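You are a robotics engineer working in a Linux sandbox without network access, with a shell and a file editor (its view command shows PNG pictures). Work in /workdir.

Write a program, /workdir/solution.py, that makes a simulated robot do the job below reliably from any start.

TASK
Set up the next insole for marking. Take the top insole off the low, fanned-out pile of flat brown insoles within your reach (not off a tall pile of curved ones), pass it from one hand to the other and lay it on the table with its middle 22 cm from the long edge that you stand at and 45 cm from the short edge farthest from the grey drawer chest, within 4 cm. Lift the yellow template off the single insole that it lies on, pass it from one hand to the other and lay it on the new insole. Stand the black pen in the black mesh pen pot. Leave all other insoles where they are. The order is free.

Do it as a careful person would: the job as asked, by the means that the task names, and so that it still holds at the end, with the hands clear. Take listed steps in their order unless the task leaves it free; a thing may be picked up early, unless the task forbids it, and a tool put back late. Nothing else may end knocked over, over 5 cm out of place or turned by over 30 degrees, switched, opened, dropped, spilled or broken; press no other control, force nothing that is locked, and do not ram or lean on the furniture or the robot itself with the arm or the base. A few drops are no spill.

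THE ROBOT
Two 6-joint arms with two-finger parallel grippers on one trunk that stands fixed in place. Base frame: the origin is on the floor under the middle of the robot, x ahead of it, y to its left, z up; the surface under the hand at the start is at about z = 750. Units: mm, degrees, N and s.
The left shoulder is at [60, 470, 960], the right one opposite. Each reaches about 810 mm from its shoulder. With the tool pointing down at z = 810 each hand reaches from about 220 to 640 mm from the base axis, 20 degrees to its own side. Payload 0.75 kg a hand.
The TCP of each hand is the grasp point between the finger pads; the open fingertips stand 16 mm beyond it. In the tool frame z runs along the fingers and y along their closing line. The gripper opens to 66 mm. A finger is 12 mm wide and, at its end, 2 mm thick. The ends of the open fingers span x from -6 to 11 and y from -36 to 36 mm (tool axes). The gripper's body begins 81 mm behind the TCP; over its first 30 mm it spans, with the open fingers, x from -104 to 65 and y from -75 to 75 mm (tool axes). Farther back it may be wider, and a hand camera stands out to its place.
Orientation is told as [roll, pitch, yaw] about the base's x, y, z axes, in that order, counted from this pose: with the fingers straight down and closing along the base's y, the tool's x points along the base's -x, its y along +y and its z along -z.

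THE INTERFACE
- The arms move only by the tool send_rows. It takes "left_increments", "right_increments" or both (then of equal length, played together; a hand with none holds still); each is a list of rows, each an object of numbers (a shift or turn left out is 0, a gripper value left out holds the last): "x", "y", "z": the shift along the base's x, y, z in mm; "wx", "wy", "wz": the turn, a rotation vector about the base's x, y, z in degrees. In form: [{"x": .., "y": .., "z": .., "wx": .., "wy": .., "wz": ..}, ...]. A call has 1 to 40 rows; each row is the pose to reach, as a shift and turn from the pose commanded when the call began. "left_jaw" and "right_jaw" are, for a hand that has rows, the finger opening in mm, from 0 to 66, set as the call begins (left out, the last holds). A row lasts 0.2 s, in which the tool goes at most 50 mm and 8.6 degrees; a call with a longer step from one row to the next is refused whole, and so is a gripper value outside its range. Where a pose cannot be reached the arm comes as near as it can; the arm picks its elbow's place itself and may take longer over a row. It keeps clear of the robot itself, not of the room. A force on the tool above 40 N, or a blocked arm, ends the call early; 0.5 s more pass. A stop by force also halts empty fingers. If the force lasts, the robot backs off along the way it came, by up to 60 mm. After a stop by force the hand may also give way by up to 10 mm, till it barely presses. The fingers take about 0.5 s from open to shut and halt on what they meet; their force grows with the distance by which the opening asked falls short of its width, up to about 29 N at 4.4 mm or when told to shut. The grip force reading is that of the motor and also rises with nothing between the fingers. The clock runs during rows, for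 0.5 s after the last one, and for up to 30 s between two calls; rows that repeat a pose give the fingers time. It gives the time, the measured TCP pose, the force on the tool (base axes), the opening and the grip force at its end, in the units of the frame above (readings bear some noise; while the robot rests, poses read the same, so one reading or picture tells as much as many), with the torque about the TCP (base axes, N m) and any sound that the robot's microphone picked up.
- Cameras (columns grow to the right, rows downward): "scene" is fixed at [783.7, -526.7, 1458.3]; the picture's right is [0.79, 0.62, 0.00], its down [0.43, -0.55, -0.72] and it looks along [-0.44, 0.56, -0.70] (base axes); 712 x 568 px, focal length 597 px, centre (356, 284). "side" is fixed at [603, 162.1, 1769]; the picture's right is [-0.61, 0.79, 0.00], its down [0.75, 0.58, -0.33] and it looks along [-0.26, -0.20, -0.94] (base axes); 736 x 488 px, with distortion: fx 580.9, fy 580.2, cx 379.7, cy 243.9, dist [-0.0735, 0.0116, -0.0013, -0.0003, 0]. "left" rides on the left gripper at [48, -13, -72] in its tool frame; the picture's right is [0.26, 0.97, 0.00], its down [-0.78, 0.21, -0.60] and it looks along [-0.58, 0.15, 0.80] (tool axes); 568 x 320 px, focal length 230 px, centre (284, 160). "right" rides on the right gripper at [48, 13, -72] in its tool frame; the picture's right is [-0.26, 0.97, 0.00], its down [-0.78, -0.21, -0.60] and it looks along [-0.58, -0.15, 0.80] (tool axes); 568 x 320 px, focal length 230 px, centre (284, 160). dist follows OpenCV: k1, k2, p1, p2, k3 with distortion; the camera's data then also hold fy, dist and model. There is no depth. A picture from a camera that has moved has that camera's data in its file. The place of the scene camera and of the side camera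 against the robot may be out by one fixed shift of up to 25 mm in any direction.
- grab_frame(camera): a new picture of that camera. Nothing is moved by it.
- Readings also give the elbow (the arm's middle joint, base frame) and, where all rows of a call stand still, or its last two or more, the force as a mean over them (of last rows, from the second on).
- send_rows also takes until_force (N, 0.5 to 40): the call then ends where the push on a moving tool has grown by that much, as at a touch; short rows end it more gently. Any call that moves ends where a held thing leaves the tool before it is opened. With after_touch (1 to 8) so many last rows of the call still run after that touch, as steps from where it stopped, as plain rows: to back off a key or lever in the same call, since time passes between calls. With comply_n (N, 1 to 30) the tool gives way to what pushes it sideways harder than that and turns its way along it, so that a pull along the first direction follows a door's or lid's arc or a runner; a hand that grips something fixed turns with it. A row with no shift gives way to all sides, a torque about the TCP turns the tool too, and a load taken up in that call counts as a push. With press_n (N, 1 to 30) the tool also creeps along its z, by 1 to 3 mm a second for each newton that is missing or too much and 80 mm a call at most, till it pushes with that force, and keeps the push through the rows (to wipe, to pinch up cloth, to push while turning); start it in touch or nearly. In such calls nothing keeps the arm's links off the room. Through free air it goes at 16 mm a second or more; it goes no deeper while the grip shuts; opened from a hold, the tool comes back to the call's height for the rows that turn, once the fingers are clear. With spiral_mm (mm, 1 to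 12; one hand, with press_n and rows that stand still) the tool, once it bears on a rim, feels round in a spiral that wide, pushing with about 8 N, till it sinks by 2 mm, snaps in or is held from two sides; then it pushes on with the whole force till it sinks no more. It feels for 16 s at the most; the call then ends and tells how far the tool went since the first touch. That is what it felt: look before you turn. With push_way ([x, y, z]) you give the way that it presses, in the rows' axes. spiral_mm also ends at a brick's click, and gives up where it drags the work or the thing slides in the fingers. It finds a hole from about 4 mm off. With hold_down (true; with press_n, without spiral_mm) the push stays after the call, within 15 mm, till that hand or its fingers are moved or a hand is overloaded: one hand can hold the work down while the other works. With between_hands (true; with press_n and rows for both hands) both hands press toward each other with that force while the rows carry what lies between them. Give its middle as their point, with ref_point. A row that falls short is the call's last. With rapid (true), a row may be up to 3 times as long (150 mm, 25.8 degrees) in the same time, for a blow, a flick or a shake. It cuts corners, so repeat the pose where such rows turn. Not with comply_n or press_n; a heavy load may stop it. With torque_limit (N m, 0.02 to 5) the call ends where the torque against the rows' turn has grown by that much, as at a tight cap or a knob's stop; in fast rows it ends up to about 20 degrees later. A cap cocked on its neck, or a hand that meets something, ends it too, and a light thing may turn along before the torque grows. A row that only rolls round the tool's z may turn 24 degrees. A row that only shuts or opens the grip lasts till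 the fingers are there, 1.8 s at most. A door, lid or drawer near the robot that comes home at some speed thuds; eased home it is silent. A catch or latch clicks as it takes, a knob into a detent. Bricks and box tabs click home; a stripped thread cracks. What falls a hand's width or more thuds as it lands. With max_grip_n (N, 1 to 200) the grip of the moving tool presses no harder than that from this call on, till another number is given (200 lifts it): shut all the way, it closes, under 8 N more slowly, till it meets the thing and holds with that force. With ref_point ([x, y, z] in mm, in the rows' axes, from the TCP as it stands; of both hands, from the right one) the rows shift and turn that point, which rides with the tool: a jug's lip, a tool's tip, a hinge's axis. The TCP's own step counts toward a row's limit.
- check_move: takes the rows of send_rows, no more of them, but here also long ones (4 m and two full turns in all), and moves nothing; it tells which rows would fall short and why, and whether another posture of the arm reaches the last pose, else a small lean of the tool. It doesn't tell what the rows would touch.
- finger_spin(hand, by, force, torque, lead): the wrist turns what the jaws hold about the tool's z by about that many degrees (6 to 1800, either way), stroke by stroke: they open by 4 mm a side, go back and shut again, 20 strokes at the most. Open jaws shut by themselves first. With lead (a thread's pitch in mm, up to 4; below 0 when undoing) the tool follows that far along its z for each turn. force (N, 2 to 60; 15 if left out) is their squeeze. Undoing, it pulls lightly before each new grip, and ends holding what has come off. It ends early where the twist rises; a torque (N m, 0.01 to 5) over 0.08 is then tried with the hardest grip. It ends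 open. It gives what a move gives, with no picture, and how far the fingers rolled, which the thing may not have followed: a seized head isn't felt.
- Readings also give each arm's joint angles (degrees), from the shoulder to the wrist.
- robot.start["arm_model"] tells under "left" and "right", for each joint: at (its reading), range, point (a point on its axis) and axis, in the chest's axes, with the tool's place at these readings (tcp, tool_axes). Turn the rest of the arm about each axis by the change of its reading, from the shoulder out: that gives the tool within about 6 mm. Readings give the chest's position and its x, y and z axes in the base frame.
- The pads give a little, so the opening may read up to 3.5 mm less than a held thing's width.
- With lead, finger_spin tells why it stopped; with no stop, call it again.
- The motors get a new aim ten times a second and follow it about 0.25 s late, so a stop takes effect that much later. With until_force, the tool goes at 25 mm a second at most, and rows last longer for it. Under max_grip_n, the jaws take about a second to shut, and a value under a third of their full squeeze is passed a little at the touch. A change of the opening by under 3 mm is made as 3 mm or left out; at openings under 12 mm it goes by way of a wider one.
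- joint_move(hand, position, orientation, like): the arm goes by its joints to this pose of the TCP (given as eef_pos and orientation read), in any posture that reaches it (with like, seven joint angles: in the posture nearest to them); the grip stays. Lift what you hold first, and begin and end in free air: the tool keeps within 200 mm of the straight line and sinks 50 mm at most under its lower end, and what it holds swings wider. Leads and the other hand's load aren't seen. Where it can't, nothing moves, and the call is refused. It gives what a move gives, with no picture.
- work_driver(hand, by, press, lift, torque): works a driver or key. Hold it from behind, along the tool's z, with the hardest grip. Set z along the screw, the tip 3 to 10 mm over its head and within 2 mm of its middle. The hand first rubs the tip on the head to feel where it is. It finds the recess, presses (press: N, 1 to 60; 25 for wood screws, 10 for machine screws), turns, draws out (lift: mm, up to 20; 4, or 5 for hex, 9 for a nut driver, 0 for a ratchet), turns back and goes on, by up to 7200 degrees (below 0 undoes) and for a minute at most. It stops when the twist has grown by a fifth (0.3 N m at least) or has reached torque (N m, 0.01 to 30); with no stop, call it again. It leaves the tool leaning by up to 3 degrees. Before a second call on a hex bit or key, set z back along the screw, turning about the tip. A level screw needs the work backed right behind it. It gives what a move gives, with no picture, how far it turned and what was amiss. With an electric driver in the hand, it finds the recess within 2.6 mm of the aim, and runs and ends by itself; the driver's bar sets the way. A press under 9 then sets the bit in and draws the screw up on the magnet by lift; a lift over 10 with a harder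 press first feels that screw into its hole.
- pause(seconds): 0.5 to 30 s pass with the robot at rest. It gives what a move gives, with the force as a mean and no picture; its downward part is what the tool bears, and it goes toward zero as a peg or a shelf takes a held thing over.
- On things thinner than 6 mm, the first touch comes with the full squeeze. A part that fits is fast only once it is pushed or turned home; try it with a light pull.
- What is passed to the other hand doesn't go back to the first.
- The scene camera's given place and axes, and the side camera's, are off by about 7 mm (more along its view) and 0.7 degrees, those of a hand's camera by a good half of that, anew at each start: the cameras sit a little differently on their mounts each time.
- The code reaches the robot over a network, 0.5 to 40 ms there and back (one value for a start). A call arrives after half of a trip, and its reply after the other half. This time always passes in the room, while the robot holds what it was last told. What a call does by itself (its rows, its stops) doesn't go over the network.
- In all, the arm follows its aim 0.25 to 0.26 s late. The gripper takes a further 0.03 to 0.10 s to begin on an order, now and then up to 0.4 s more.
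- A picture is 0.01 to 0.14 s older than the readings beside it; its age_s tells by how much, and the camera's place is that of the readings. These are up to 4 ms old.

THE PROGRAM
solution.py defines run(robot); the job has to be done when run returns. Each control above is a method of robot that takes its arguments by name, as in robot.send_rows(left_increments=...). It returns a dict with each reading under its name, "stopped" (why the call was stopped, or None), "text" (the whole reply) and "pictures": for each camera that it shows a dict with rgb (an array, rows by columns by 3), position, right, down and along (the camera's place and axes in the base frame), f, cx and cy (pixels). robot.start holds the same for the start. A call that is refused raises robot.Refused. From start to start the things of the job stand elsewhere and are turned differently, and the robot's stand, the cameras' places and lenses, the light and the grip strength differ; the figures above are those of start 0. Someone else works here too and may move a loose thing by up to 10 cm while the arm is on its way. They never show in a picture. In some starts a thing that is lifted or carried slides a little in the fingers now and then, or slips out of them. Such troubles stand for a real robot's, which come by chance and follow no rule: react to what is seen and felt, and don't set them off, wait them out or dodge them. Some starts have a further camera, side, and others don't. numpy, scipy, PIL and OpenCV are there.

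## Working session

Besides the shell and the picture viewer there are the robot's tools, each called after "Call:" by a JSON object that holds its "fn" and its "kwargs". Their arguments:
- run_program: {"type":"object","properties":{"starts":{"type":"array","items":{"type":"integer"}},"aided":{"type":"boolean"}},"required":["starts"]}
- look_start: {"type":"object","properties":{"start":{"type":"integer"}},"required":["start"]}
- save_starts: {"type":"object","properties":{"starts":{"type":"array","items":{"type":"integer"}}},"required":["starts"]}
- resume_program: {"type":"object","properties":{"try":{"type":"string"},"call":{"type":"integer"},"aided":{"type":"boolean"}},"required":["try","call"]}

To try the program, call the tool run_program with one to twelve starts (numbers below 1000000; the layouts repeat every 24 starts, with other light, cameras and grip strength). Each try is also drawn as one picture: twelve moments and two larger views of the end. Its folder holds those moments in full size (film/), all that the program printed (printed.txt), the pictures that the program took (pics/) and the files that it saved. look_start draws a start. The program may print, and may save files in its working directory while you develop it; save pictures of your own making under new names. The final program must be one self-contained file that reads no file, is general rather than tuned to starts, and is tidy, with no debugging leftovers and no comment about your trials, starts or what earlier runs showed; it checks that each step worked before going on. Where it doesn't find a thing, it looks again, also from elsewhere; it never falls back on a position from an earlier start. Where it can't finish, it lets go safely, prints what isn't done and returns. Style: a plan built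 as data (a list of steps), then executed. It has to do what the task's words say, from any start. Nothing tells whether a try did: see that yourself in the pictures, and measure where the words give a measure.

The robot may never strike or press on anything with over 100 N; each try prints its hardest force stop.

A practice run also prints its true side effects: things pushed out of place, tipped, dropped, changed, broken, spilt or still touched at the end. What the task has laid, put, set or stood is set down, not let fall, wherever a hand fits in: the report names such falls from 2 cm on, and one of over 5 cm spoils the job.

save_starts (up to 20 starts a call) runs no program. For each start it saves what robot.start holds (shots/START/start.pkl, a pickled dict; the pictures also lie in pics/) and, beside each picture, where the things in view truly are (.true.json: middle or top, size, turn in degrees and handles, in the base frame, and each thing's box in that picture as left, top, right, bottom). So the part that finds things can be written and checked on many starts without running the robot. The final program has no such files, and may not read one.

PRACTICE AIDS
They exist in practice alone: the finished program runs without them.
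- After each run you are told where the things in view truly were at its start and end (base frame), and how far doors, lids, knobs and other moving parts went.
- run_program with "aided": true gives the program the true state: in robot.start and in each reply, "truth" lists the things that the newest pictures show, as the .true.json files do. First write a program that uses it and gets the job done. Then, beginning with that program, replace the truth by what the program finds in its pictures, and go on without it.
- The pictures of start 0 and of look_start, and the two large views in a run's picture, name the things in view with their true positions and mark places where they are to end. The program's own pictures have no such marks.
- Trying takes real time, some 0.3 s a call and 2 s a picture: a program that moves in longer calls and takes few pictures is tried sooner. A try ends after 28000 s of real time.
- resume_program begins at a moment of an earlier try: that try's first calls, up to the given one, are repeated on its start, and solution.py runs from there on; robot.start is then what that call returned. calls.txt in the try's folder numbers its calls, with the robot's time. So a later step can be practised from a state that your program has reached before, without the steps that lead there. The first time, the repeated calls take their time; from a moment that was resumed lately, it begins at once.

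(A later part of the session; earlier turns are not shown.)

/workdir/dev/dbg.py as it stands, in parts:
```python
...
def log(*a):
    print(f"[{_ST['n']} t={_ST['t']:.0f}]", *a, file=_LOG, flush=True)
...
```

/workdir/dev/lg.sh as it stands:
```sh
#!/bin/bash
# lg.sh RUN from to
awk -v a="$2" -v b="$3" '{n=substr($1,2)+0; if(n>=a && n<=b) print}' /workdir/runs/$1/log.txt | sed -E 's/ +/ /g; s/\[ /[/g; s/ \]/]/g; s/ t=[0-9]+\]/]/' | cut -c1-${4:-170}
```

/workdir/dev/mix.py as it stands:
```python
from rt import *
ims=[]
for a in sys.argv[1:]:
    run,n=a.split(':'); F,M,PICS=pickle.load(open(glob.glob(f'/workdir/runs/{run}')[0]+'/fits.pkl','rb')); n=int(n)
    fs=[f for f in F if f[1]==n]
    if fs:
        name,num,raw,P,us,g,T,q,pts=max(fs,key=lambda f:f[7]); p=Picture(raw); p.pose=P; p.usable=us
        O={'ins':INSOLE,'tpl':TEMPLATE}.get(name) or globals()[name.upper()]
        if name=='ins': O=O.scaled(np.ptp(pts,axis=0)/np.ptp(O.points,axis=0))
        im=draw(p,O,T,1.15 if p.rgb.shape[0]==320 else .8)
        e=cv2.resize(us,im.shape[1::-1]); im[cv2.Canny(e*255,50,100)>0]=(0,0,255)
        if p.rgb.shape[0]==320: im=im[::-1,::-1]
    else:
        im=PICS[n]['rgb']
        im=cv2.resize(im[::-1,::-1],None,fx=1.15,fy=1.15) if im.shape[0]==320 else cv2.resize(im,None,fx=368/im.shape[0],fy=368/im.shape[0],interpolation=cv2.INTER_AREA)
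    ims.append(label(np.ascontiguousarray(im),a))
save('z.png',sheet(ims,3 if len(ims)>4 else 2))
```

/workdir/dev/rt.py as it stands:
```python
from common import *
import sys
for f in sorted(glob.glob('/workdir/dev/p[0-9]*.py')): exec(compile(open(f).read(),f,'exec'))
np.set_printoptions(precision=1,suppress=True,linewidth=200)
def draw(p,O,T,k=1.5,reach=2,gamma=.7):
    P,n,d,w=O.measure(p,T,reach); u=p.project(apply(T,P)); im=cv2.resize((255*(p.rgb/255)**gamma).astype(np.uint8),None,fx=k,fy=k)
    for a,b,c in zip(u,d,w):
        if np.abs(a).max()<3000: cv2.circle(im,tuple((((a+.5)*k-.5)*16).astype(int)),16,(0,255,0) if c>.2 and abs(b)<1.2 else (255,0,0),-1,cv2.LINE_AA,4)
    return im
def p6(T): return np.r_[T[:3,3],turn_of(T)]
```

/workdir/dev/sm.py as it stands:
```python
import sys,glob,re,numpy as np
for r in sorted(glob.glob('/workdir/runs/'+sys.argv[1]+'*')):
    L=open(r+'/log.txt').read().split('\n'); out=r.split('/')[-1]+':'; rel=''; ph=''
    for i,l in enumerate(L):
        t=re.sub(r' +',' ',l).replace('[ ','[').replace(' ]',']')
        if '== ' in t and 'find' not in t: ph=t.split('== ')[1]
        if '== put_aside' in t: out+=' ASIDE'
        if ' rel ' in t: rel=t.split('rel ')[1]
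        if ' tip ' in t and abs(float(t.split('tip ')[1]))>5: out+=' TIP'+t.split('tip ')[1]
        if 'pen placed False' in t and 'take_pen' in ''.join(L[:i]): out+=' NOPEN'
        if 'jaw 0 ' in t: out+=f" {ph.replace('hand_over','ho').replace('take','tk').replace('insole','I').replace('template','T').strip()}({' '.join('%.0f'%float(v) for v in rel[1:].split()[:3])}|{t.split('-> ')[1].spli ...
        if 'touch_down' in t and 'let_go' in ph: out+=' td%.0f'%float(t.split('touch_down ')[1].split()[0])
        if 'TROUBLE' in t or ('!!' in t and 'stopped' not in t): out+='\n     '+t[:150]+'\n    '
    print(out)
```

Call:
{"fn": "run_program", "kwargs": {"starts": [0,1,2,3,4,5], "aided": true}}

```text
start 0: the program ran to its end; ended at 149 s after 99 calls; force stops 0; side effects: none; picture: runs/033_start0/film.png
truly, at the start (base frame, mm): right insole middle [410.0, 261.0, 796.0], turned 0.0 degrees; table marking spot top [500.0, -20.0, 750.0], turned -90.0 degrees; left marking template middle [315.0, 125.0, 759.0], turned -5.0 degrees; pen middle [324.0, -92.0, 755.0], turned -63.0 degrees; pen pot middle [584.0, -209.0, 799.0], turned -66.0 degrees; left insole middle [351.0, 147.0, 755.0], turned -3.0 degrees; left insole middle [410.0, 264.0, 790.0], turned 0.0 degrees; left insole middle [410.0, 269.0, 784.0], turned 0.0 degrees; left insole middle [410.0, 276.0, 778.0], turned 0.0 degrees; left insole middle [410.0, 283.0, 773.0], turned 0.0 degrees; left insole middle [410.0, 290.0, 767.0], turned 0.0 degrees; left insole middle [410.0, 297.0, 761.0], turned 0.0 degrees; left insole middle [410.0, 304.0, 756.0], turned 0.0 degrees; wedge insole middle [687.0, 12.0, 812.0], turned -102.0 degrees; wedge insole middle [700.0,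 9.0, 835.0], turned -103.0 degrees; wedge insole middle [694.0, 14.0, 820.0], turned -101.0 degrees
truly, at the end (base frame, mm): right insole middle [464.0, -48.0, 756.0], turned 8.0 degrees; table marking spot top [500.0, -20.0, 750.0], turned -90.0 degrees; left marking template middle [315.0, 125.0, 759.0], turned -5.0 degrees; pen middle [324.0, -92.0, 755.0], turned -63.0 degrees; pen pot middle [584.0, -209.0, 799.0], turned -66.0 degrees; left insole middle [351.0, 147.0, 755.0], turned -3.0 degrees; left insole middle [411.0, 273.0, 790.0], turned -2.0 degrees; left insole middle [410.0, 273.0, 784.0], turned 0.0 degrees; left insole middle [410.0, 279.0, 779.0], turned 0.0 degrees; left insole middle [410.0, 285.0, 773.0], turned 0.0 degrees; left insole middle [410.0, 291.0, 767.0], turned 0.0 degrees; left insole middle [410.0, 298.0, 761.0], turned 0.0 degrees; left insole middle [410.0, 305.0, 756.0], turned 0.0 degrees; wedge insole middle [676.0, 18.0, 790.0], turned -100.0 degrees; wedge insole middle [687.0, 12.0, 812.0], turned -102.0 degrees; wedge insole middle [683.0, 19.0, 797.0], turned -101.0 degrees
MODE ('N', 0.0, 20.0, -4.0)
Trying to lay the insole on the marking place: injected slip
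All done.
calls 99 pics 30 t 149.4

start 1: the program ran to its end; ended at 151 s after 104 calls; force stops 0; side effects: blank was pushed out of place; picture: runs/033_start1/film.png
truly, at the start (base frame, mm): right insole middle [460.0, 211.0, 796.0], turned 0.0 degrees; table marking spot top [550.0, -70.0, 750.0], turned -90.0 degrees; left marking template middle [365.0, 75.0, 759.0], turned -5.0 degrees; pen middle [374.0, -142.0, 755.0], turned -63.0 degrees; pen pot middle [554.0, -266.0, 799.0], turned -175.0 degrees; left insole middle [401.0, 97.0, 755.0], turned -3.0 degrees; left insole middle [460.0, 214.0, 790.0], turned 0.0 degrees; left insole middle [460.0, 219.0, 784.0], turned 0.0 degrees; left insole middle [460.0, 226.0, 778.0], turned 0.0 degrees; left insole middle [460.0, 233.0, 773.0], turned 0.0 degrees; left insole middle [460.0, 240.0, 767.0], turned 0.0 degrees; left insole middle [460.0, 247.0, 761.0], turned 0.0 degrees; left insole middle [460.0, 254.0, 756.0], turned 0.0 degrees
truly, at the end (base frame, mm): right insole middle [517.0, -104.0, 756.0], turned 8.0 degrees; table marking spot top [550.0, -70.0, 750.0], turned -90.0 degrees; left marking template middle [366.0, 74.0, 759.0], turned -5.0 degrees; pen middle [374.0, -142.0, 755.0], turned -63.0 degrees; pen pot middle [554.0, -266.0, 799.0], turned -175.0 degrees; left insole middle [401.0, 97.0, 755.0], turned -3.0 degrees; wedge insole middle [726.0, -32.0, 790.0], turned -100.0 degrees; wedge insole middle [737.0, -38.0, 812.0], turned -102.0 degrees; left insole middle [459.0, 224.0, 784.0], turned 3.0 degrees; left insole middle [459.0, 218.0, 791.0], turned -47.0 degrees; wedge insole middle [733.0, -31.0, 797.0], turned -101.0 degrees; left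 insole middle [460.0, 227.0, 779.0], turned 0.0 degrees; wedge insole middle [750.0, -41.0, 835.0], turned -103.0 degrees; wedge insole middle [744.0, -36.0, 820.0], turned -101.0 degrees; left insole middle [460.0, 234.0, 773.0], turned 0.0 degrees; left insole middle [460.0, 240.0, 767.0], turned 0.0 degrees
MODE ('N', 10.0, 10.0, 8.0)
Trying to lay the insole on the marking place: injected slip
All done.
calls 104 pics 32 t 151.4

start 2: the program ran to its end; ended at 149 s after 105 calls; force stops 0; side effects: none; picture: runs/033_start2/film.png
truly, at the start (base frame, mm): right insole middle [410.0, 261.0, 796.0], turned 0.0 degrees; table marking spot top [500.0, -20.0, 750.0], turned -90.0 degrees; left marking template middle [315.0, 125.0, 759.0], turned -5.0 degrees; pen middle [324.0, -92.0, 755.0], turned -63.0 degrees; pen pot middle [554.0, -214.0, 799.0], turned -69.0 degrees; left insole middle [351.0, 147.0, 755.0], turned -3.0 degrees; left insole middle [410.0, 264.0, 790.0], turned 0.0 degrees; left insole middle [410.0, 269.0, 784.0], turned 0.0 degrees; left insole middle [410.0, 276.0, 778.0], turned 0.0 degrees; left insole middle [410.0, 283.0, 773.0], turned 0.0 degrees; left insole middle [410.0, 290.0, 767.0], turned 0.0 degrees; left insole middle [410.0, 297.0, 761.0], turned 0.0 degrees; left insole middle [410.0, 304.0, 756.0], turned 0.0 degrees
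truly, at the end (base frame, mm): right insole middle [469.0, -52.0, 756.0], turned 5.0 degrees; table marking spot top [500.0, -20.0, 750.0], turned -90.0 degrees; left marking template middle [315.0, 125.0, 759.0], turned -5.0 degrees; pen middle [324.0, -92.0, 755.0], turned -63.0 degrees; pen pot middle [554.0, -214.0, 799.0], turned -69.0 degrees; left insole middle [351.0, 147.0, 755.0], turned -3.0 degrees; left insole middle [410.0, 269.0, 790.0], turned -1.0 degrees; left insole middle [410.0, 271.0, 784.0], turned 0.0 degrees; left insole middle [410.0, 278.0, 779.0], turned 0.0 degrees; left insole middle [410.0, 284.0, 773.0], turned 0.0 degrees; left insole middle [410.0, 291.0, 767.0], turned 0.0 degrees; left insole middle [410.0, 298.0, 761.0], turned 0.0 degrees; left insole middle [410.0, 305.0, 756.0], turned 0.0 degrees; wedge insole middle [676.0, 18.0, 790.0], turned -100.0 degrees; wedge insole middle [687.0, 12.0, 812.0], turned -102.0 degrees; wedge insole middle [683.0, 19.0, 797.0], turned -101.0 degrees
MODE ('N', -10.0, 30.0, -8.0)
Trying to lay the insole on the marking place: injected slip
All done.
calls 105 pics 33 t 148.7

start 3: the program ran to its end; ended at 141 s after 97 calls; force stops 0; side effects: none; picture: runs/033_start3/film.png
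truly, at the start (base frame, mm): right insole middle [410.0, 261.0, 796.0], turned 0.0 degrees; table marking spot top [500.0, -20.0, 750.0], turned -90.0 degrees; left marking template middle [315.0, 125.0, 759.0], turned -5.0 degrees; pen middle [324.0, -92.0, 755.0], turned -63.0 degrees; pen pot middle [486.0, -268.0, 799.0], turned 95.0 degrees; left insole middle [351.0, 147.0, 755.0], turned -3.0 degrees; left insole middle [410.0, 264.0, 790.0], turned 0.0 degrees; left insole middle [410.0, 269.0, 784.0], turned 0.0 degrees; left insole middle [410.0, 276.0, 778.0], turned 0.0 degrees; left insole middle [410.0, 283.0, 773.0], turned 0.0 degrees; left insole middle [410.0, 290.0, 767.0], turned 0.0 degrees; left insole middle [410.0, 297.0, 761.0], turned 0.0 degrees; left insole middle [410.0, 304.0, 756.0], turned 0.0 degrees
truly, at the end (base frame, mm): right insole middle [473.0, -36.0, 756.0], turned 6.0 degrees; table marking spot top [500.0, -20.0, 750.0], turned -90.0 degrees; left marking template middle [315.0, 125.0, 759.0], turned -5.0 degrees; pen middle [324.0, -92.0, 755.0], turned -63.0 degrees; pen pot middle [486.0, -268.0, 799.0], turned 95.0 degrees; left insole middle [351.0, 147.0, 755.0], turned -3.0 degrees; left insole middle [410.0, 268.0, 790.0], turned -2.0 degrees; left insole middle [410.0, 270.0, 784.0], turned 0.0 degrees; left insole middle [410.0, 276.0, 779.0], turned 0.0 degrees; left insole middle [410.0, 283.0, 773.0], turned 0.0 degrees; left insole middle [410.0, 290.0, 767.0], turned 0.0 degrees; left insole middle [410.0, 297.0, 761.0], turned 0.0 degrees; left insole middle [410.0, 304.0, 756.0], turned 0.0 degrees; wedge insole middle [676.0, 18.0, 790.0], turned -100.0 degrees; wedge insole middle [687.0,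 12.0, 812.0], turned -102.0 degrees; wedge insole middle [683.0, 19.0, 797.0], turned -101.0 degrees
MODE ('N', 0.0, -15.0, 5.0)
Trying to lay the insole on the marking place: injected slip
All done.
calls 97 pics 30 t 141.3

start 4: the program ran to its end; ended at 595 s after 253 calls; force stops 0; side effects: insole held was dropped, not set down; right insole was let fall 5 cm into its place; picture: runs/033_start4/film.png
truly, at the start (base frame, mm): right insole middle [510.0, 311.0, 796.0], turned 0.0 degrees; table marking spot top [600.0, 30.0, 750.0], turned -90.0 degrees; left marking template middle [415.0, 175.0, 759.0], turned -5.0 degrees; pen middle [424.0, -42.0, 755.0], turned -63.0 degrees; pen pot middle [622.0, -220.0, 799.0], turned 66.0 degrees
truly, at the end (base frame, mm): right insole middle [432.0, 122.0, 760.0], turned 18.0 degrees; table marking spot top [600.0, 30.0, 750.0], turned -90.0 degrees; left marking template middle [415.0, 175.0, 759.0], turned -4.0 degrees; pen middle [424.0, -42.0, 755.0], turned -63.0 degrees; pen pot middle [622.0, -220.0, 799.0], turned 66.0 degrees; left insole middle [510.0, 323.0, 790.0], turned -1.0 degrees; left insole middle [510.0, 322.0, 784.0], turned 0.0 degrees; left insole middle [510.0, 327.0, 779.0], turned 0.0 degrees; left insole middle [510.0, 334.0, 773.0], turned 0.0 degrees; left insole middle [510.0, 341.0, 767.0], turned 0.0 degrees; left insole middle [510.0, 347.0, 761.0], turned 0.0 degrees; left insole middle [510.0, 354.0, 756.0], turned 0.0 degrees; left insole middle [451.0, 197.0, 755.0], turned -3.0 degrees
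truly, parts that move: tally counter count key slides from 0 (shut) to 4 (open) mm: -0 at the start, -0 to -0 on the way, -0 at the end; tally counter clear key slides from 0 (shut) to 4 (open) mm: -0 at the start, -0 to -0 on the way, -0 at the end
MODE ('N', 15.0, 15.0, 15.0)
Trying to lay the insole on the marking place: injected slip
Trying to lay the insole on the marking place: the left arm was stopped: stopped in row 1 (right hand): the held thing left the tool; the commanded pose is now the measured one
Trying to lay the insole on the marking place: the insole is not to be seen
Trying to lay the insole on the marking place: the insole is not to be seen
Trying to lay the insole on the marking place: the insole is not to be seen
Trying to lay the insole on the marking place: the insole is not to be seen
Not done: lay the insole on the marking place
calls 253 pics 100 t 594.9

start 5: the program ran to its end; ended at 144 s after 100 calls; force stops 0; side effects: none; picture: runs/033_start5/film.png
truly, at the start (base frame, mm): right insole middle [460.0, 211.0, 796.0], turned 0.0 degrees; table marking spot top [550.0, -70.0, 750.0], turned -90.0 degrees; left marking template middle [365.0, 75.0, 759.0], turned -5.0 degrees; pen middle [374.0, -142.0, 755.0], turned -63.0 degrees; pen pot middle [523.0, -317.0, 799.0], turned 134.0 degrees; left insole middle [401.0, 97.0, 755.0], turned -3.0 degrees; left insole middle [460.0, 214.0, 790.0], turned 0.0 degrees; left insole middle [460.0, 219.0, 784.0], turned 0.0 degrees; left insole middle [460.0, 226.0, 778.0], turned 0.0 degrees; left insole middle [460.0, 233.0, 773.0], turned 0.0 degrees; left insole middle [460.0, 240.0, 767.0], turned 0.0 degrees; left insole middle [460.0, 247.0, 761.0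], turned 0.0 degrees; left insole middle [460.0, 254.0, 756.0], turned 0.0 degrees
truly, at the end (base frame, mm): right insole middle [525.0, -98.0, 756.0], turned 4.0 degrees; table marking spot top [550.0, -70.0, 750.0], turned -90.0 degrees; left marking template middle [365.0, 75.0, 759.0], turned -5.0 degrees; pen middle [374.0, -142.0, 755.0], turned -63.0 degrees; pen pot middle [523.0, -317.0, 799.0], turned 134.0 degrees; left insole middle [401.0, 97.0, 755.0], turned -3.0 degrees; wedge insole middle [726.0, -32.0, 790.0], turned -100.0 degrees; wedge insole middle [737.0, -38.0, 812.0], turned -102.0 degrees; left insole middle [461.0, 217.0, 790.0], turned -1.0 degrees; left insole middle [460.0, 221.0, 784.0], turned 0.0 degrees; wedge insole middle [733.0, -31.0, 797.0], turned -101.0 degrees; left insole middle [460.0, 227.0, 779.0], turned 0.0 degrees; left insole middle [460.0, 234.0, 773.0], turned 0.0 degrees; wedge insole middle [744.0, -36.0, 820.0], turned -101.0 degrees; wedge insole middle [750.0, -41.0, 835.0], turned -103.0 degrees; wedge insole middle [722.0, -21.0, 774.0], turned -98.0 degrees
MODE ('N', -5.0, 40.0, 0.0)
Trying to lay the insole on the marking place: injected slip
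All done.
calls 100 pics 30 t 144.1
```

```bash
cd /workdir/dev && python3 sm.py 033 | cut -c1-200; echo; for s in 1 4; do echo "=== $s"; awk '/INJECT/{f=1} f' /workdir/runs/033_start$s/log.txt | sed -E 's/ +/ /g; s/\[ /[/g; s/ \]/]/g; s/ t=[0-9]+\]/]/' | grep -E "truth|rel |jaw 0|touch_down|found|TROUBLE|tip |== (take|hand|lay)" | head -42 | cut -c1-150; done
```

```text
033_start0: tk I(-46 -2 -0|41.8) tk I(-46 -2 -0|0.0)
     [40 t=54] TROUBLE injected slip
     tk I(-47 -0 -4|39.7) ho I(-101 -0 -1|36.2) td5
033_start1: tk I(-47 -2 -1|40.6) tk I(-47 -2 -1|0.0)
     [43 t=55] TROUBLE injected slip
     tk I(-46 -1 -0|39.7) TIP19.1 TIP-9.9 ho I(-102 0 -4|35.6) td7
033_start2: tk I(-46 -2 -1|41.2) tk I(-46 -2 -1|0.0)
     [43 t=54] TROUBLE injected slip
     tk I(-50 -2 3|39.3) ho I(-99 -1 -4|35.6) td0
033_start3: tk I(-46 -2 -0|41.6) tk I(-46 -2 -0|0.0)
     [40 t=51] TROUBLE injected slip
     tk I(-46 -2 0|40.3) ho I(-99 0 -4|35.8) td-0
033_start4: tk I(-50 -1 -0|41.5) tk I(-50 -1 -0|0.0)
     [43 t=58] TROUBLE injected slip
     tk I(-48 -1 -2|40.6) ho I(-98 -1 -2|36.9)
     [83 t=118] TROUBLE the left arm was stopped: stopped in row 1 (right hand): the held thing left the tool; the commanded pose is now the measured one
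    
     [132 t=254] TROUBLE the insole is not to be seen
    
     [174 t=370] TROUBLE the insole is not to be seen
    
     [212 t=482] TROUBLE the insole is not to be seen
    
     [248 t=580] TROUBLE the insole is not to be seen
    
033_start5: tk I(-48 -2 -0|43.8) tk I(-48 -2 -0|0.0)
     [40 t=52] TROUBLE injected slip
     tk I(-51 -2 2|43.3) ho I(-94 -1 -4|37.3) td3

=== 1
[43] l jaw 0 -> 0.0 25.8 moved [1. -0.3 3.6 -0.2 -0.2 0.]
[43] TROUBLE injected slip
[52] truth ins(469,220,796 y8 t0) tem(365,75,759 y-5 t3) pen(374,-142,755 y-63 t0) pot(554,-266,799 y-175 t0)
[52] found insole [467. 217.2 794.5 -1.7 0.6 8.1] cal 0.95
[52] == take insole
[54] rel [-50.2 -5.2 53. 7.3 5.7 0.3]
[56] rel [-49.3 -5.1 29.3 7. 5.3 0.4]
[58] rel [-49.2 -5.3 16.9 7.2 5.4 0.4]
[60] rel [-48.8 -5.5 10.1 7.2 5.6 0.4]
[62] rel [-46.5 -2.3 9.8 7.2 5.5 0.4]
[67] touch_down 10.4 False [425.3 209.6 807.1 5.7 5.7 8.5] steps 3.6/4 5.9/5 9.1/6 10.7/6 10.4/-5
[68] truth ins(468,219,796 y8 t0) tem(365,75,759 y-5 t3) pen(374,-142,755 y-63 t0) pot(554,-266,799 y-175 t0)
[68] rel [-46.3 -1.4 -0.5 6.9 5.8 0.6]
[69] l jaw 0 -> 39.7 28.7 moved [0.6 -0.8 1.7 0.1 -0.2 0.1]
[70] == hand_over insole
[74] truth ins(419,72,810 y21 t18) tem(366,75,760 y-5 t3) pen(374,-142,755 y-63 t0) pot(554,-266,799 y-175 t0)
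[74] tip 19.1
[77] truth ins(423,78,817 y20 t9) tem(366,74,759 y-5 t3) pen(374,-142,755 y-63 t0) pot(554,-266,799 y-175 t0)
[77] tip -9.9
[80] truth ins(423,77,818 y20 t9) tem(366,74,759 y-5 t3) pen(374,-142,755 y-63 t0) pot(554,-266,799 y-175 t0)
[82] truth ins(423,77,819 y20 t9) tem(366,74,759 y-5 t3) pen(374,-142,755 y-63 t0) pot(554,-266,799 y-175 t0)
[82] rel [-119.1 -1.7 14.2 0.1 -44.9 0.5]
[84] rel [-102. 0.2 -4.1 0.1 -44.7 0.3]
[85] r jaw 0 -> 35.6 31.1 moved [0.6 1.8 0.8 0.1 -0.1 0.2]
[89] == lay_insole
[90] truth ins(424,78,818 y20 t9) tem(366,74,759 y-5 t3) pen(374,-142,755 y-63 t0) pot(554,-266,799 y-175 t0)
[90] tip 0.0
[94] truth ins(521,-105,779 y8 t2) tem(366,74,759 y-5 t3) pen(374,-142,755 y-63 t0) pot(554,-266,799 y-175 t0)
[94] tip -0.3
[99] touch_down 7.2 True [416.3 -116.7 767.7 0.4 -44.6 7.7] steps 3.4/7 7.2/10 7.7/13 7.2/-6
[104] truth ins(517,-104,756 y8 t0) tem(366,74,759 y-5 t3) pen(374,-142,755 y-63 t0) pot(554,-266,799 y-175 t0)
[104] found insole [513.2 -104.5 751.8 0.8 0.7 7.] cal 1.00
=== 4
[43] l jaw 0 -> 0.0 23.2 moved [0.5 -1.2 1.6 -0.1 -0.1 0.]
[43] TROUBLE injected slip
[52] truth ins(523,326,797 y15 t1) tem(415,175,759 y-5 t3) pen(424,-42,755 y-63 t0) pot(622,-220,799 y66 t0)
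[52] found insole [522.5 325.3 792.8 -0.3 1. 14.7] cal 1.00
[52] == take insole
[54] rel [-49.5 -6. 52.5 7.9 5.3 0.6]
[56] rel [-49.8 -5.6 28.3 8.3 5.5 0.4]
[58] rel [-49.7 -5.6 17.2 8.5 5.4 0.4]
[60] rel [-50.2 -5. 10.5 8.6 5.5 0.4]
[62] rel [-48.8 -1.7 10.1 8.6 5.6 0.5]
[67] touch_down 12.3 False [481.8 311.8 806.6 6.2 6.8 15.] steps 3.1/5 5.7/6 8.5/6 12.2/6 12.3/-3
[68] truth ins(523,326,796 y15 t1) tem(415,175,759 y-5 t3) pen(424,-42,755 y-63 t0) pot(622,-220,799 y66 t0)
[68] rel [-48.5 -1.3 -1.6 8.4 5.7 0.4]
[69] l jaw 0 -> 40.6 27.7 moved [0.7 -2.7 0.7 -0.4 -0.3 -0.2]
[70] == hand_over insole
[74] truth ins(427,84,819 y22 t1) tem(415,175,759 y-5 t3) pen(424,-42,755 y-63 t0) pot(622,-220,799 y66 t0)
[74] tip 0.7
[77] truth ins(426,85,814 y23 t0) tem(415,175,759 y-5 t3) pen(424,-42,755 y-63 t0) pot(622,-220,799 y66 t0)
[79] truth ins(426,85,814 y23 t1) tem(415,175,759 y-5 t3) pen(424,-42,755 y-63 t0) pot(622,-220,799 y66 t0)
[79] rel [-120.2 -4.8 18.8 -0.5 -44.7 0.1]
[81] truth ins(426,86,813 y22 t1) tem(415,175,759 y-5 t3) pen(424,-42,755 y-63 t0) pot(622,-220,799 y66 t0)
[81] rel [-98.2 -1. -1.9 0.2 -45. -0.]
[82] r jaw 0 -> 36.9 29.4 moved [-0.2 0.8 0.2 0.9 0.5 -0.7]
[83] TROUBLE the left arm was stopped: stopped in row 1 (right hand): the held thing left the tool; the commanded pose is now the measured one
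[95] truth ins(432,122,760 y18 t173) tem(415,175,759 y-4 t3) pen(424,-42,755 y-63 t0) pot(622,-220,799 y66 t0)
[132] TROUBLE the insole is not to be seen
[174] TROUBLE the insole is not to be seen
[212] TROUBLE the insole is not to be seen
[248] TROUBLE the insole is not to be seen
```

View /workdir/runs/033_start4/film.png

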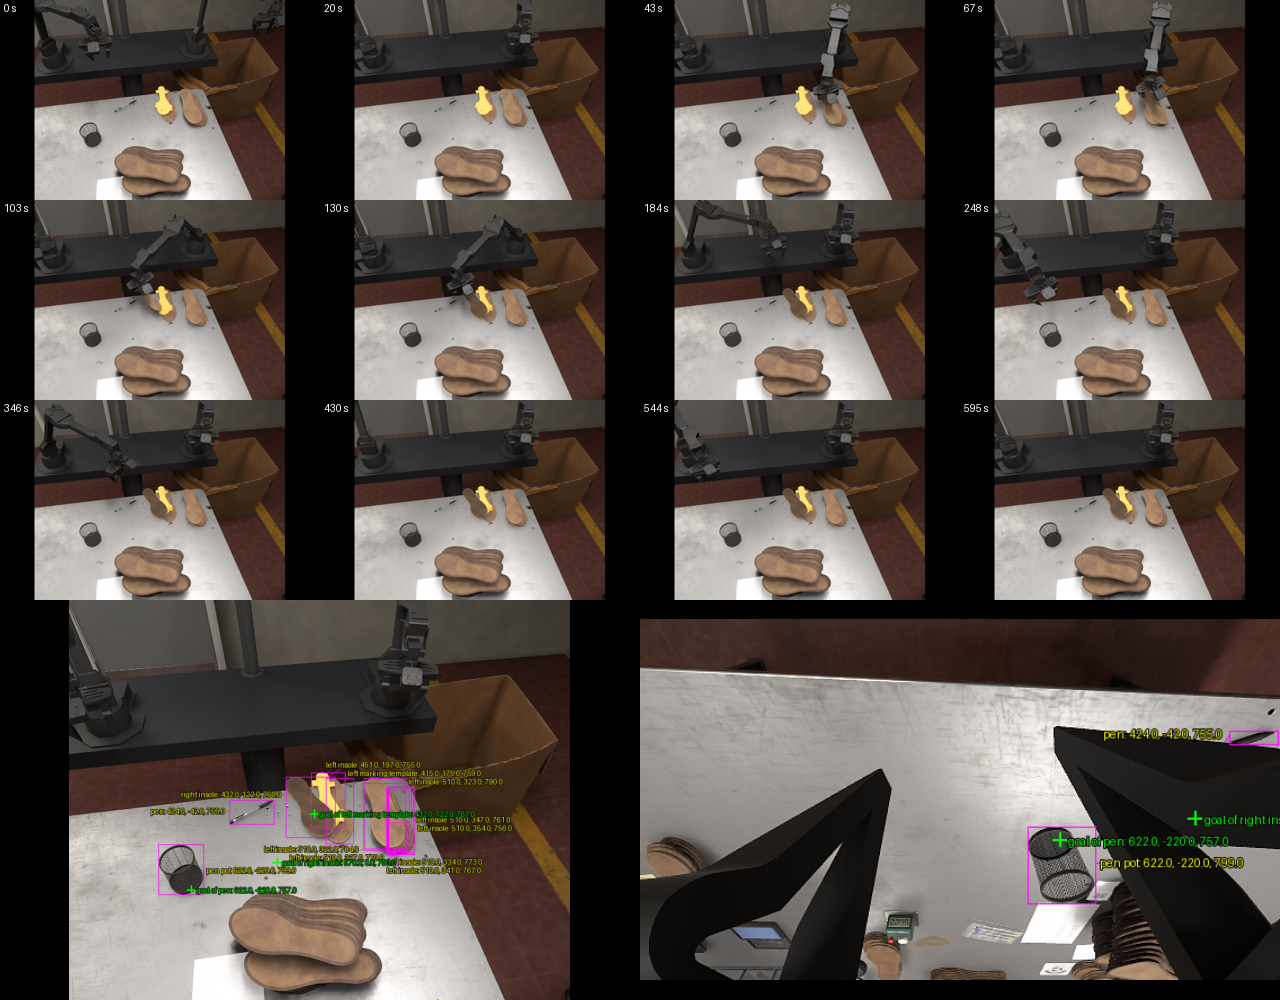

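```bash
cd /workdir/dev && ./lg.sh 033_start4 79 84 200; echo; python3 - <<'EOF'
import glob,re
n=0
for r in sorted(glob.glob('/workdir/runs/0[123]*/log.txt')):
    run=r.split('/')[3]
    if int(run[:3])<16: continue
    L=[re.sub(r' +',' ',l).replace('[ ','[').replace(' ]',']') for l in open(r)]
    ph=rel=jaw=''
    for i,l in enumerate(L):
        if '== ' in l and 'find' not in l and 'recover' not in l: ph=l.split('== ')[1].strip()
        if ' rel ' in l: rel=l.split('rel ')[1].strip()
        if 'jaw 0 ' in l:
            jaw=l.split('] ')[1][:26]+' at '+rel; j=i
            n+= ph=='hand_over insole'
        if 'TROUBLE' in l and ('left the tool' in l or 'slipped' in l): print(run,'|',ph,'|',l.split('TROUBLE')[1][:62].strip(),'|',jaw,'| lines since',i-j)
print(n,'insole passes')
EOF
echo; awk '/INJECT/{f=1} f' /workdir/runs/033_start1/log.txt | sed -E 's/ +/ /g; s/\[ /[/g; s/ \]/]/g; s/ t=[0-9]+\]/]/' | awk '{n=substr($1,2)+0; if(n>=68&&n<=74) print}' | cut -c1-170
```

```text
[79] truth ins(426,85,814 y23 t1) tem(415,175,759 y-5 t3) pen(424,-42,755 y-63 t0) pot(622,-220,799 y66 t0)
[79] fit ins pic 79 [426.3 84.4 810.9 -7. -1.4 21.8] d [1. 1.5 -2.5 0.5 -0.4 0.] q=0.61
[79] rel [-120.2 -4.8 18.8 -0.5 -44.7 0.1]
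[80] r move 31 -> [327.6 45.4 822.3 1.9 -45.8 23.4] err [0.2 0.7 0.4 0.1 0. -0.] F [-4.0, -10.8, 5.1] op 66.0
[81] truth ins(426,86,813 y22 t1) tem(415,175,759 y-5 t3) pen(424,-42,755 y-63 t0) pot(622,-220,799 y66 t0)
[81] fit ins pic 81 [427. 85.2 809.4 -7. -1.5 21.7] d [0.7 0.7 -1.5 0. -0.1 -0.1] q=0.51
[81] rel [-98.2 -1. -1.9 0.2 -45. -0.]
[82] r jaw 0 -> 36.9 29.4 moved [-0.2 0.8 0.2 0.9 0.5 -0.7]
[83] !! stopped stopped in row 1 (right hand): the held thing left the tool; the commanded pose is now the measured one
[83] TEXT t: 117.6 | left_eef_pos: [385.7, 66.7, 822.7] | left_orientation: [9.0, 8.7, 20.6] | left_force: [-1.2, 2.1, -0.5] | left_mean force: [-1.5, 1.1, -0.57] | left_torque: [-0.06, -0.21, -0.02] 
[83] TROUBLE the left arm was stopped: stopped in row 1 (right hand): the held thing left the tool; the commanded pose is now the measured one
[83] == recover
[84] r jaw None -> 0.0 23.3 moved [0.4 0.3 0.4 -0.6 -0.3 0.7]

020_start17 | let_go insole | the insole has slipped out | l jaw 0 -> 40.0 28.5 moved at [-48.2 -2.3 -0.3 7.6 5.5 0.] | lines since 115
020_start20 | take template | the left arm was stopped: stopped in row 7 (left hand): the h | l jaw 0 -> 34.6 32.9 moved at [-20.1 2.1 6.9 -0.7 5. 0.1] | lines since 3
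024_start2 | take insole | the right arm was stopped: stopped in row 4 (right hand): the | r jaw 0 -> 0.0 25.7 moved  at [-113.1 -0.4 2. 1. -30.4 -0.1] | lines since 51
024_start4 | take insole | the right arm was stopped: stopped in row 4 (right hand): the | r jaw 0 -> 0.0 23.6 moved  at [-100.1 -1. -1.7 0.2 -44.4 -0.] | lines since 48
024_start5 | take insole | the right arm was stopped: stopped in row 4 (right hand): the | r jaw 0 -> 0.0 17.5 moved  at [-105.8 1.2 2.8 -0.6 -30.4 -0.2] | lines since 54
024_start8 | take template | the left arm was stopped: stopped in row 6 (left hand): the h | l jaw 0 -> 35.0 32.9 moved at [-19.7 0.1 7.1 -0.4 5.2 -0.1] | lines since 3
026_start1 | take template | the right arm was stopped: stopped in row 8 (right hand): the | r jaw 0 -> 34.4 33.1 moved at [-21.8 3.1 5.8 0.2 -32.4 -0.2] | lines since 3
026_start1 | lay_template | the right arm was stopped: stopped in row 5 (right hand): the | r jaw 0 -> 34.7 32.9 moved at [-19. 1.3 5.7 0.1 -32.3 -0.4] | lines since 13
026_start10 | take template | the left arm was stopped: stopped in row 7 (left hand): the h | l jaw 0 -> 34.3 22.7 moved at [-24. 3.5 6.8 -0.2 5.3 0.3] | lines since 3
026_start11 | put_aside template | the right arm was stopped: stopped in row 5 (right hand): the | r jaw 0 -> 34.5 33.0 moved at [-22.7 1.4 5.1 -0.1 -20.3 0.1] | lines since 41
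026_start2 | put_aside template | the right arm was stopped: stopped in row 6 (right hand): the | r jaw 0 -> 34.1 33.2 moved at [-20.8 4.7 9.1 0.6 -32. -0.3] | lines since 5
027_start2 | take template | the right arm was stopped: stopped in row 8 (right hand): the | r jaw 0 -> 34.4 33.0 moved at [-26. 4.2 9.3 0. -31.8 -0.2] | lines since 3
028_start14 | hand_over insole | the left arm was stopped: stopped in row 9 (left hand): the h | l jaw 0 -> 44.4 18.0 moved at [-49.9 -2.2 -0.9 7.5 5.7 0.8] | lines since 6
030_start113 | hand_over insole | the left arm was stopped: stopped in row 1 (left hand): the h | l jaw 0 -> 42.3 23.5 moved at [-46.5 -1.8 -1.3 8. 5.3 0.4] | lines since 15
030_start114 | take template | the left arm was stopped: stopped in row 9 (left hand): the h | l jaw 0 -> 34.1 33.2 moved at [-22.9 1.7 7.1 -0.7 5.6 0.2] | lines since 3
033_start4 | hand_over insole | the left arm was stopped: stopped in row 1 (right hand): the | r jaw 0 -> 36.9 29.4 moved at [-98.2 -1. -1.9 0.2 -45. -0.] | lines since 3
116 insole passes

[68] truth ins(468,219,796 y8 t0) tem(365,75,759 y-5 t3) pen(374,-142,755 y-63 t0) pot(554,-266,799 y-175 t0)
[68] fit ins pic 68 [464.8 218.4 792.1 -0.8 -0.5 8.] d [-0.4 0. -0.2 0.4 -0.2 -0.2] q=0.91
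[68] rel [-46.3 -1.4 -0.5 6.9 5.8 0.6]
[69] l jaw 0 -> 39.7 28.7 moved [0.6 -0.8 1.7 0.1 -0.2 0.1]
[70] l move 55 -> [425.8 209. 863.4 5.8 5.6 8.6] err [1.7 -1.4 0.6 -0.2 0. -0.] F [10.4, -6.3, -4.7] op 39.4
[70] == hand_over insole
[71] l move 0 -> [427.6 207.6 864.1 5.6 5.6 8.6] err [0.4 -0.2 0.5 -0.2 -0.2 0.] F [11.2, -7.6, -3.8] op 39.1
[72] l move 159 -> [384. 55. 864.3 5.9 6.8 20.6] err [-0.8 1.8 -6.4 1. -0.2 -0.] F [-15.7, 21.0, -1.5] op 39.1
[73] l move 28 -> [384. 55. 829.6 5.9 6.8 20.6] err [-1.3 -1.3 2.5 0. 0.2 -0.1] F [2.6, -4.9, 6.2] op 39.1
[74] truth ins(419,72,810 y21 t18) tem(366,75,760 y-5 t3) pen(374,-142,755 y-63 t0) pot(554,-266,799 y-175 t0)
[74] fit ins pic 74 [417.8 69.2 815.6 0.4 0. 20.3] d [-0.6 -1.6 0.6 0.4 -0.2 0.5] q=0.22
[74] fit ins pic 74 [415.3 68.4 813.1 -0.6 10.7 20.3] d [-1.5 -2.6 3.5 -0.1 3.6 -0.4] q=0.24
[74] fit ins pic 74 [415.6 69.1 803.5 -4.7 17.1 21.3] d [1. -1.8 -0.8 -2.8 2.6 0.1] q=0.69
[74] fit ins pic 74 [416.6 68.9 807.1 -4.5 18.9 20.8] d [5.1 -1.6 8.3 -0.3 -3.1 -1.3] q=0.75
[74] fit ins pic 74 [419.1 69.3 820.3 1.8 -7.7 19.9] d [-0.2 -1.1 -0.1 0.7 -1. 0.9] q=0.24
[74] tip 19.1
```

```bash
cd /workdir/dev && python3 mix.py 033_start4:79 033_start4:81 033_start4:95 033_start1:68 033_start1:74 030_start113:81
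```

```text
(no output)
```

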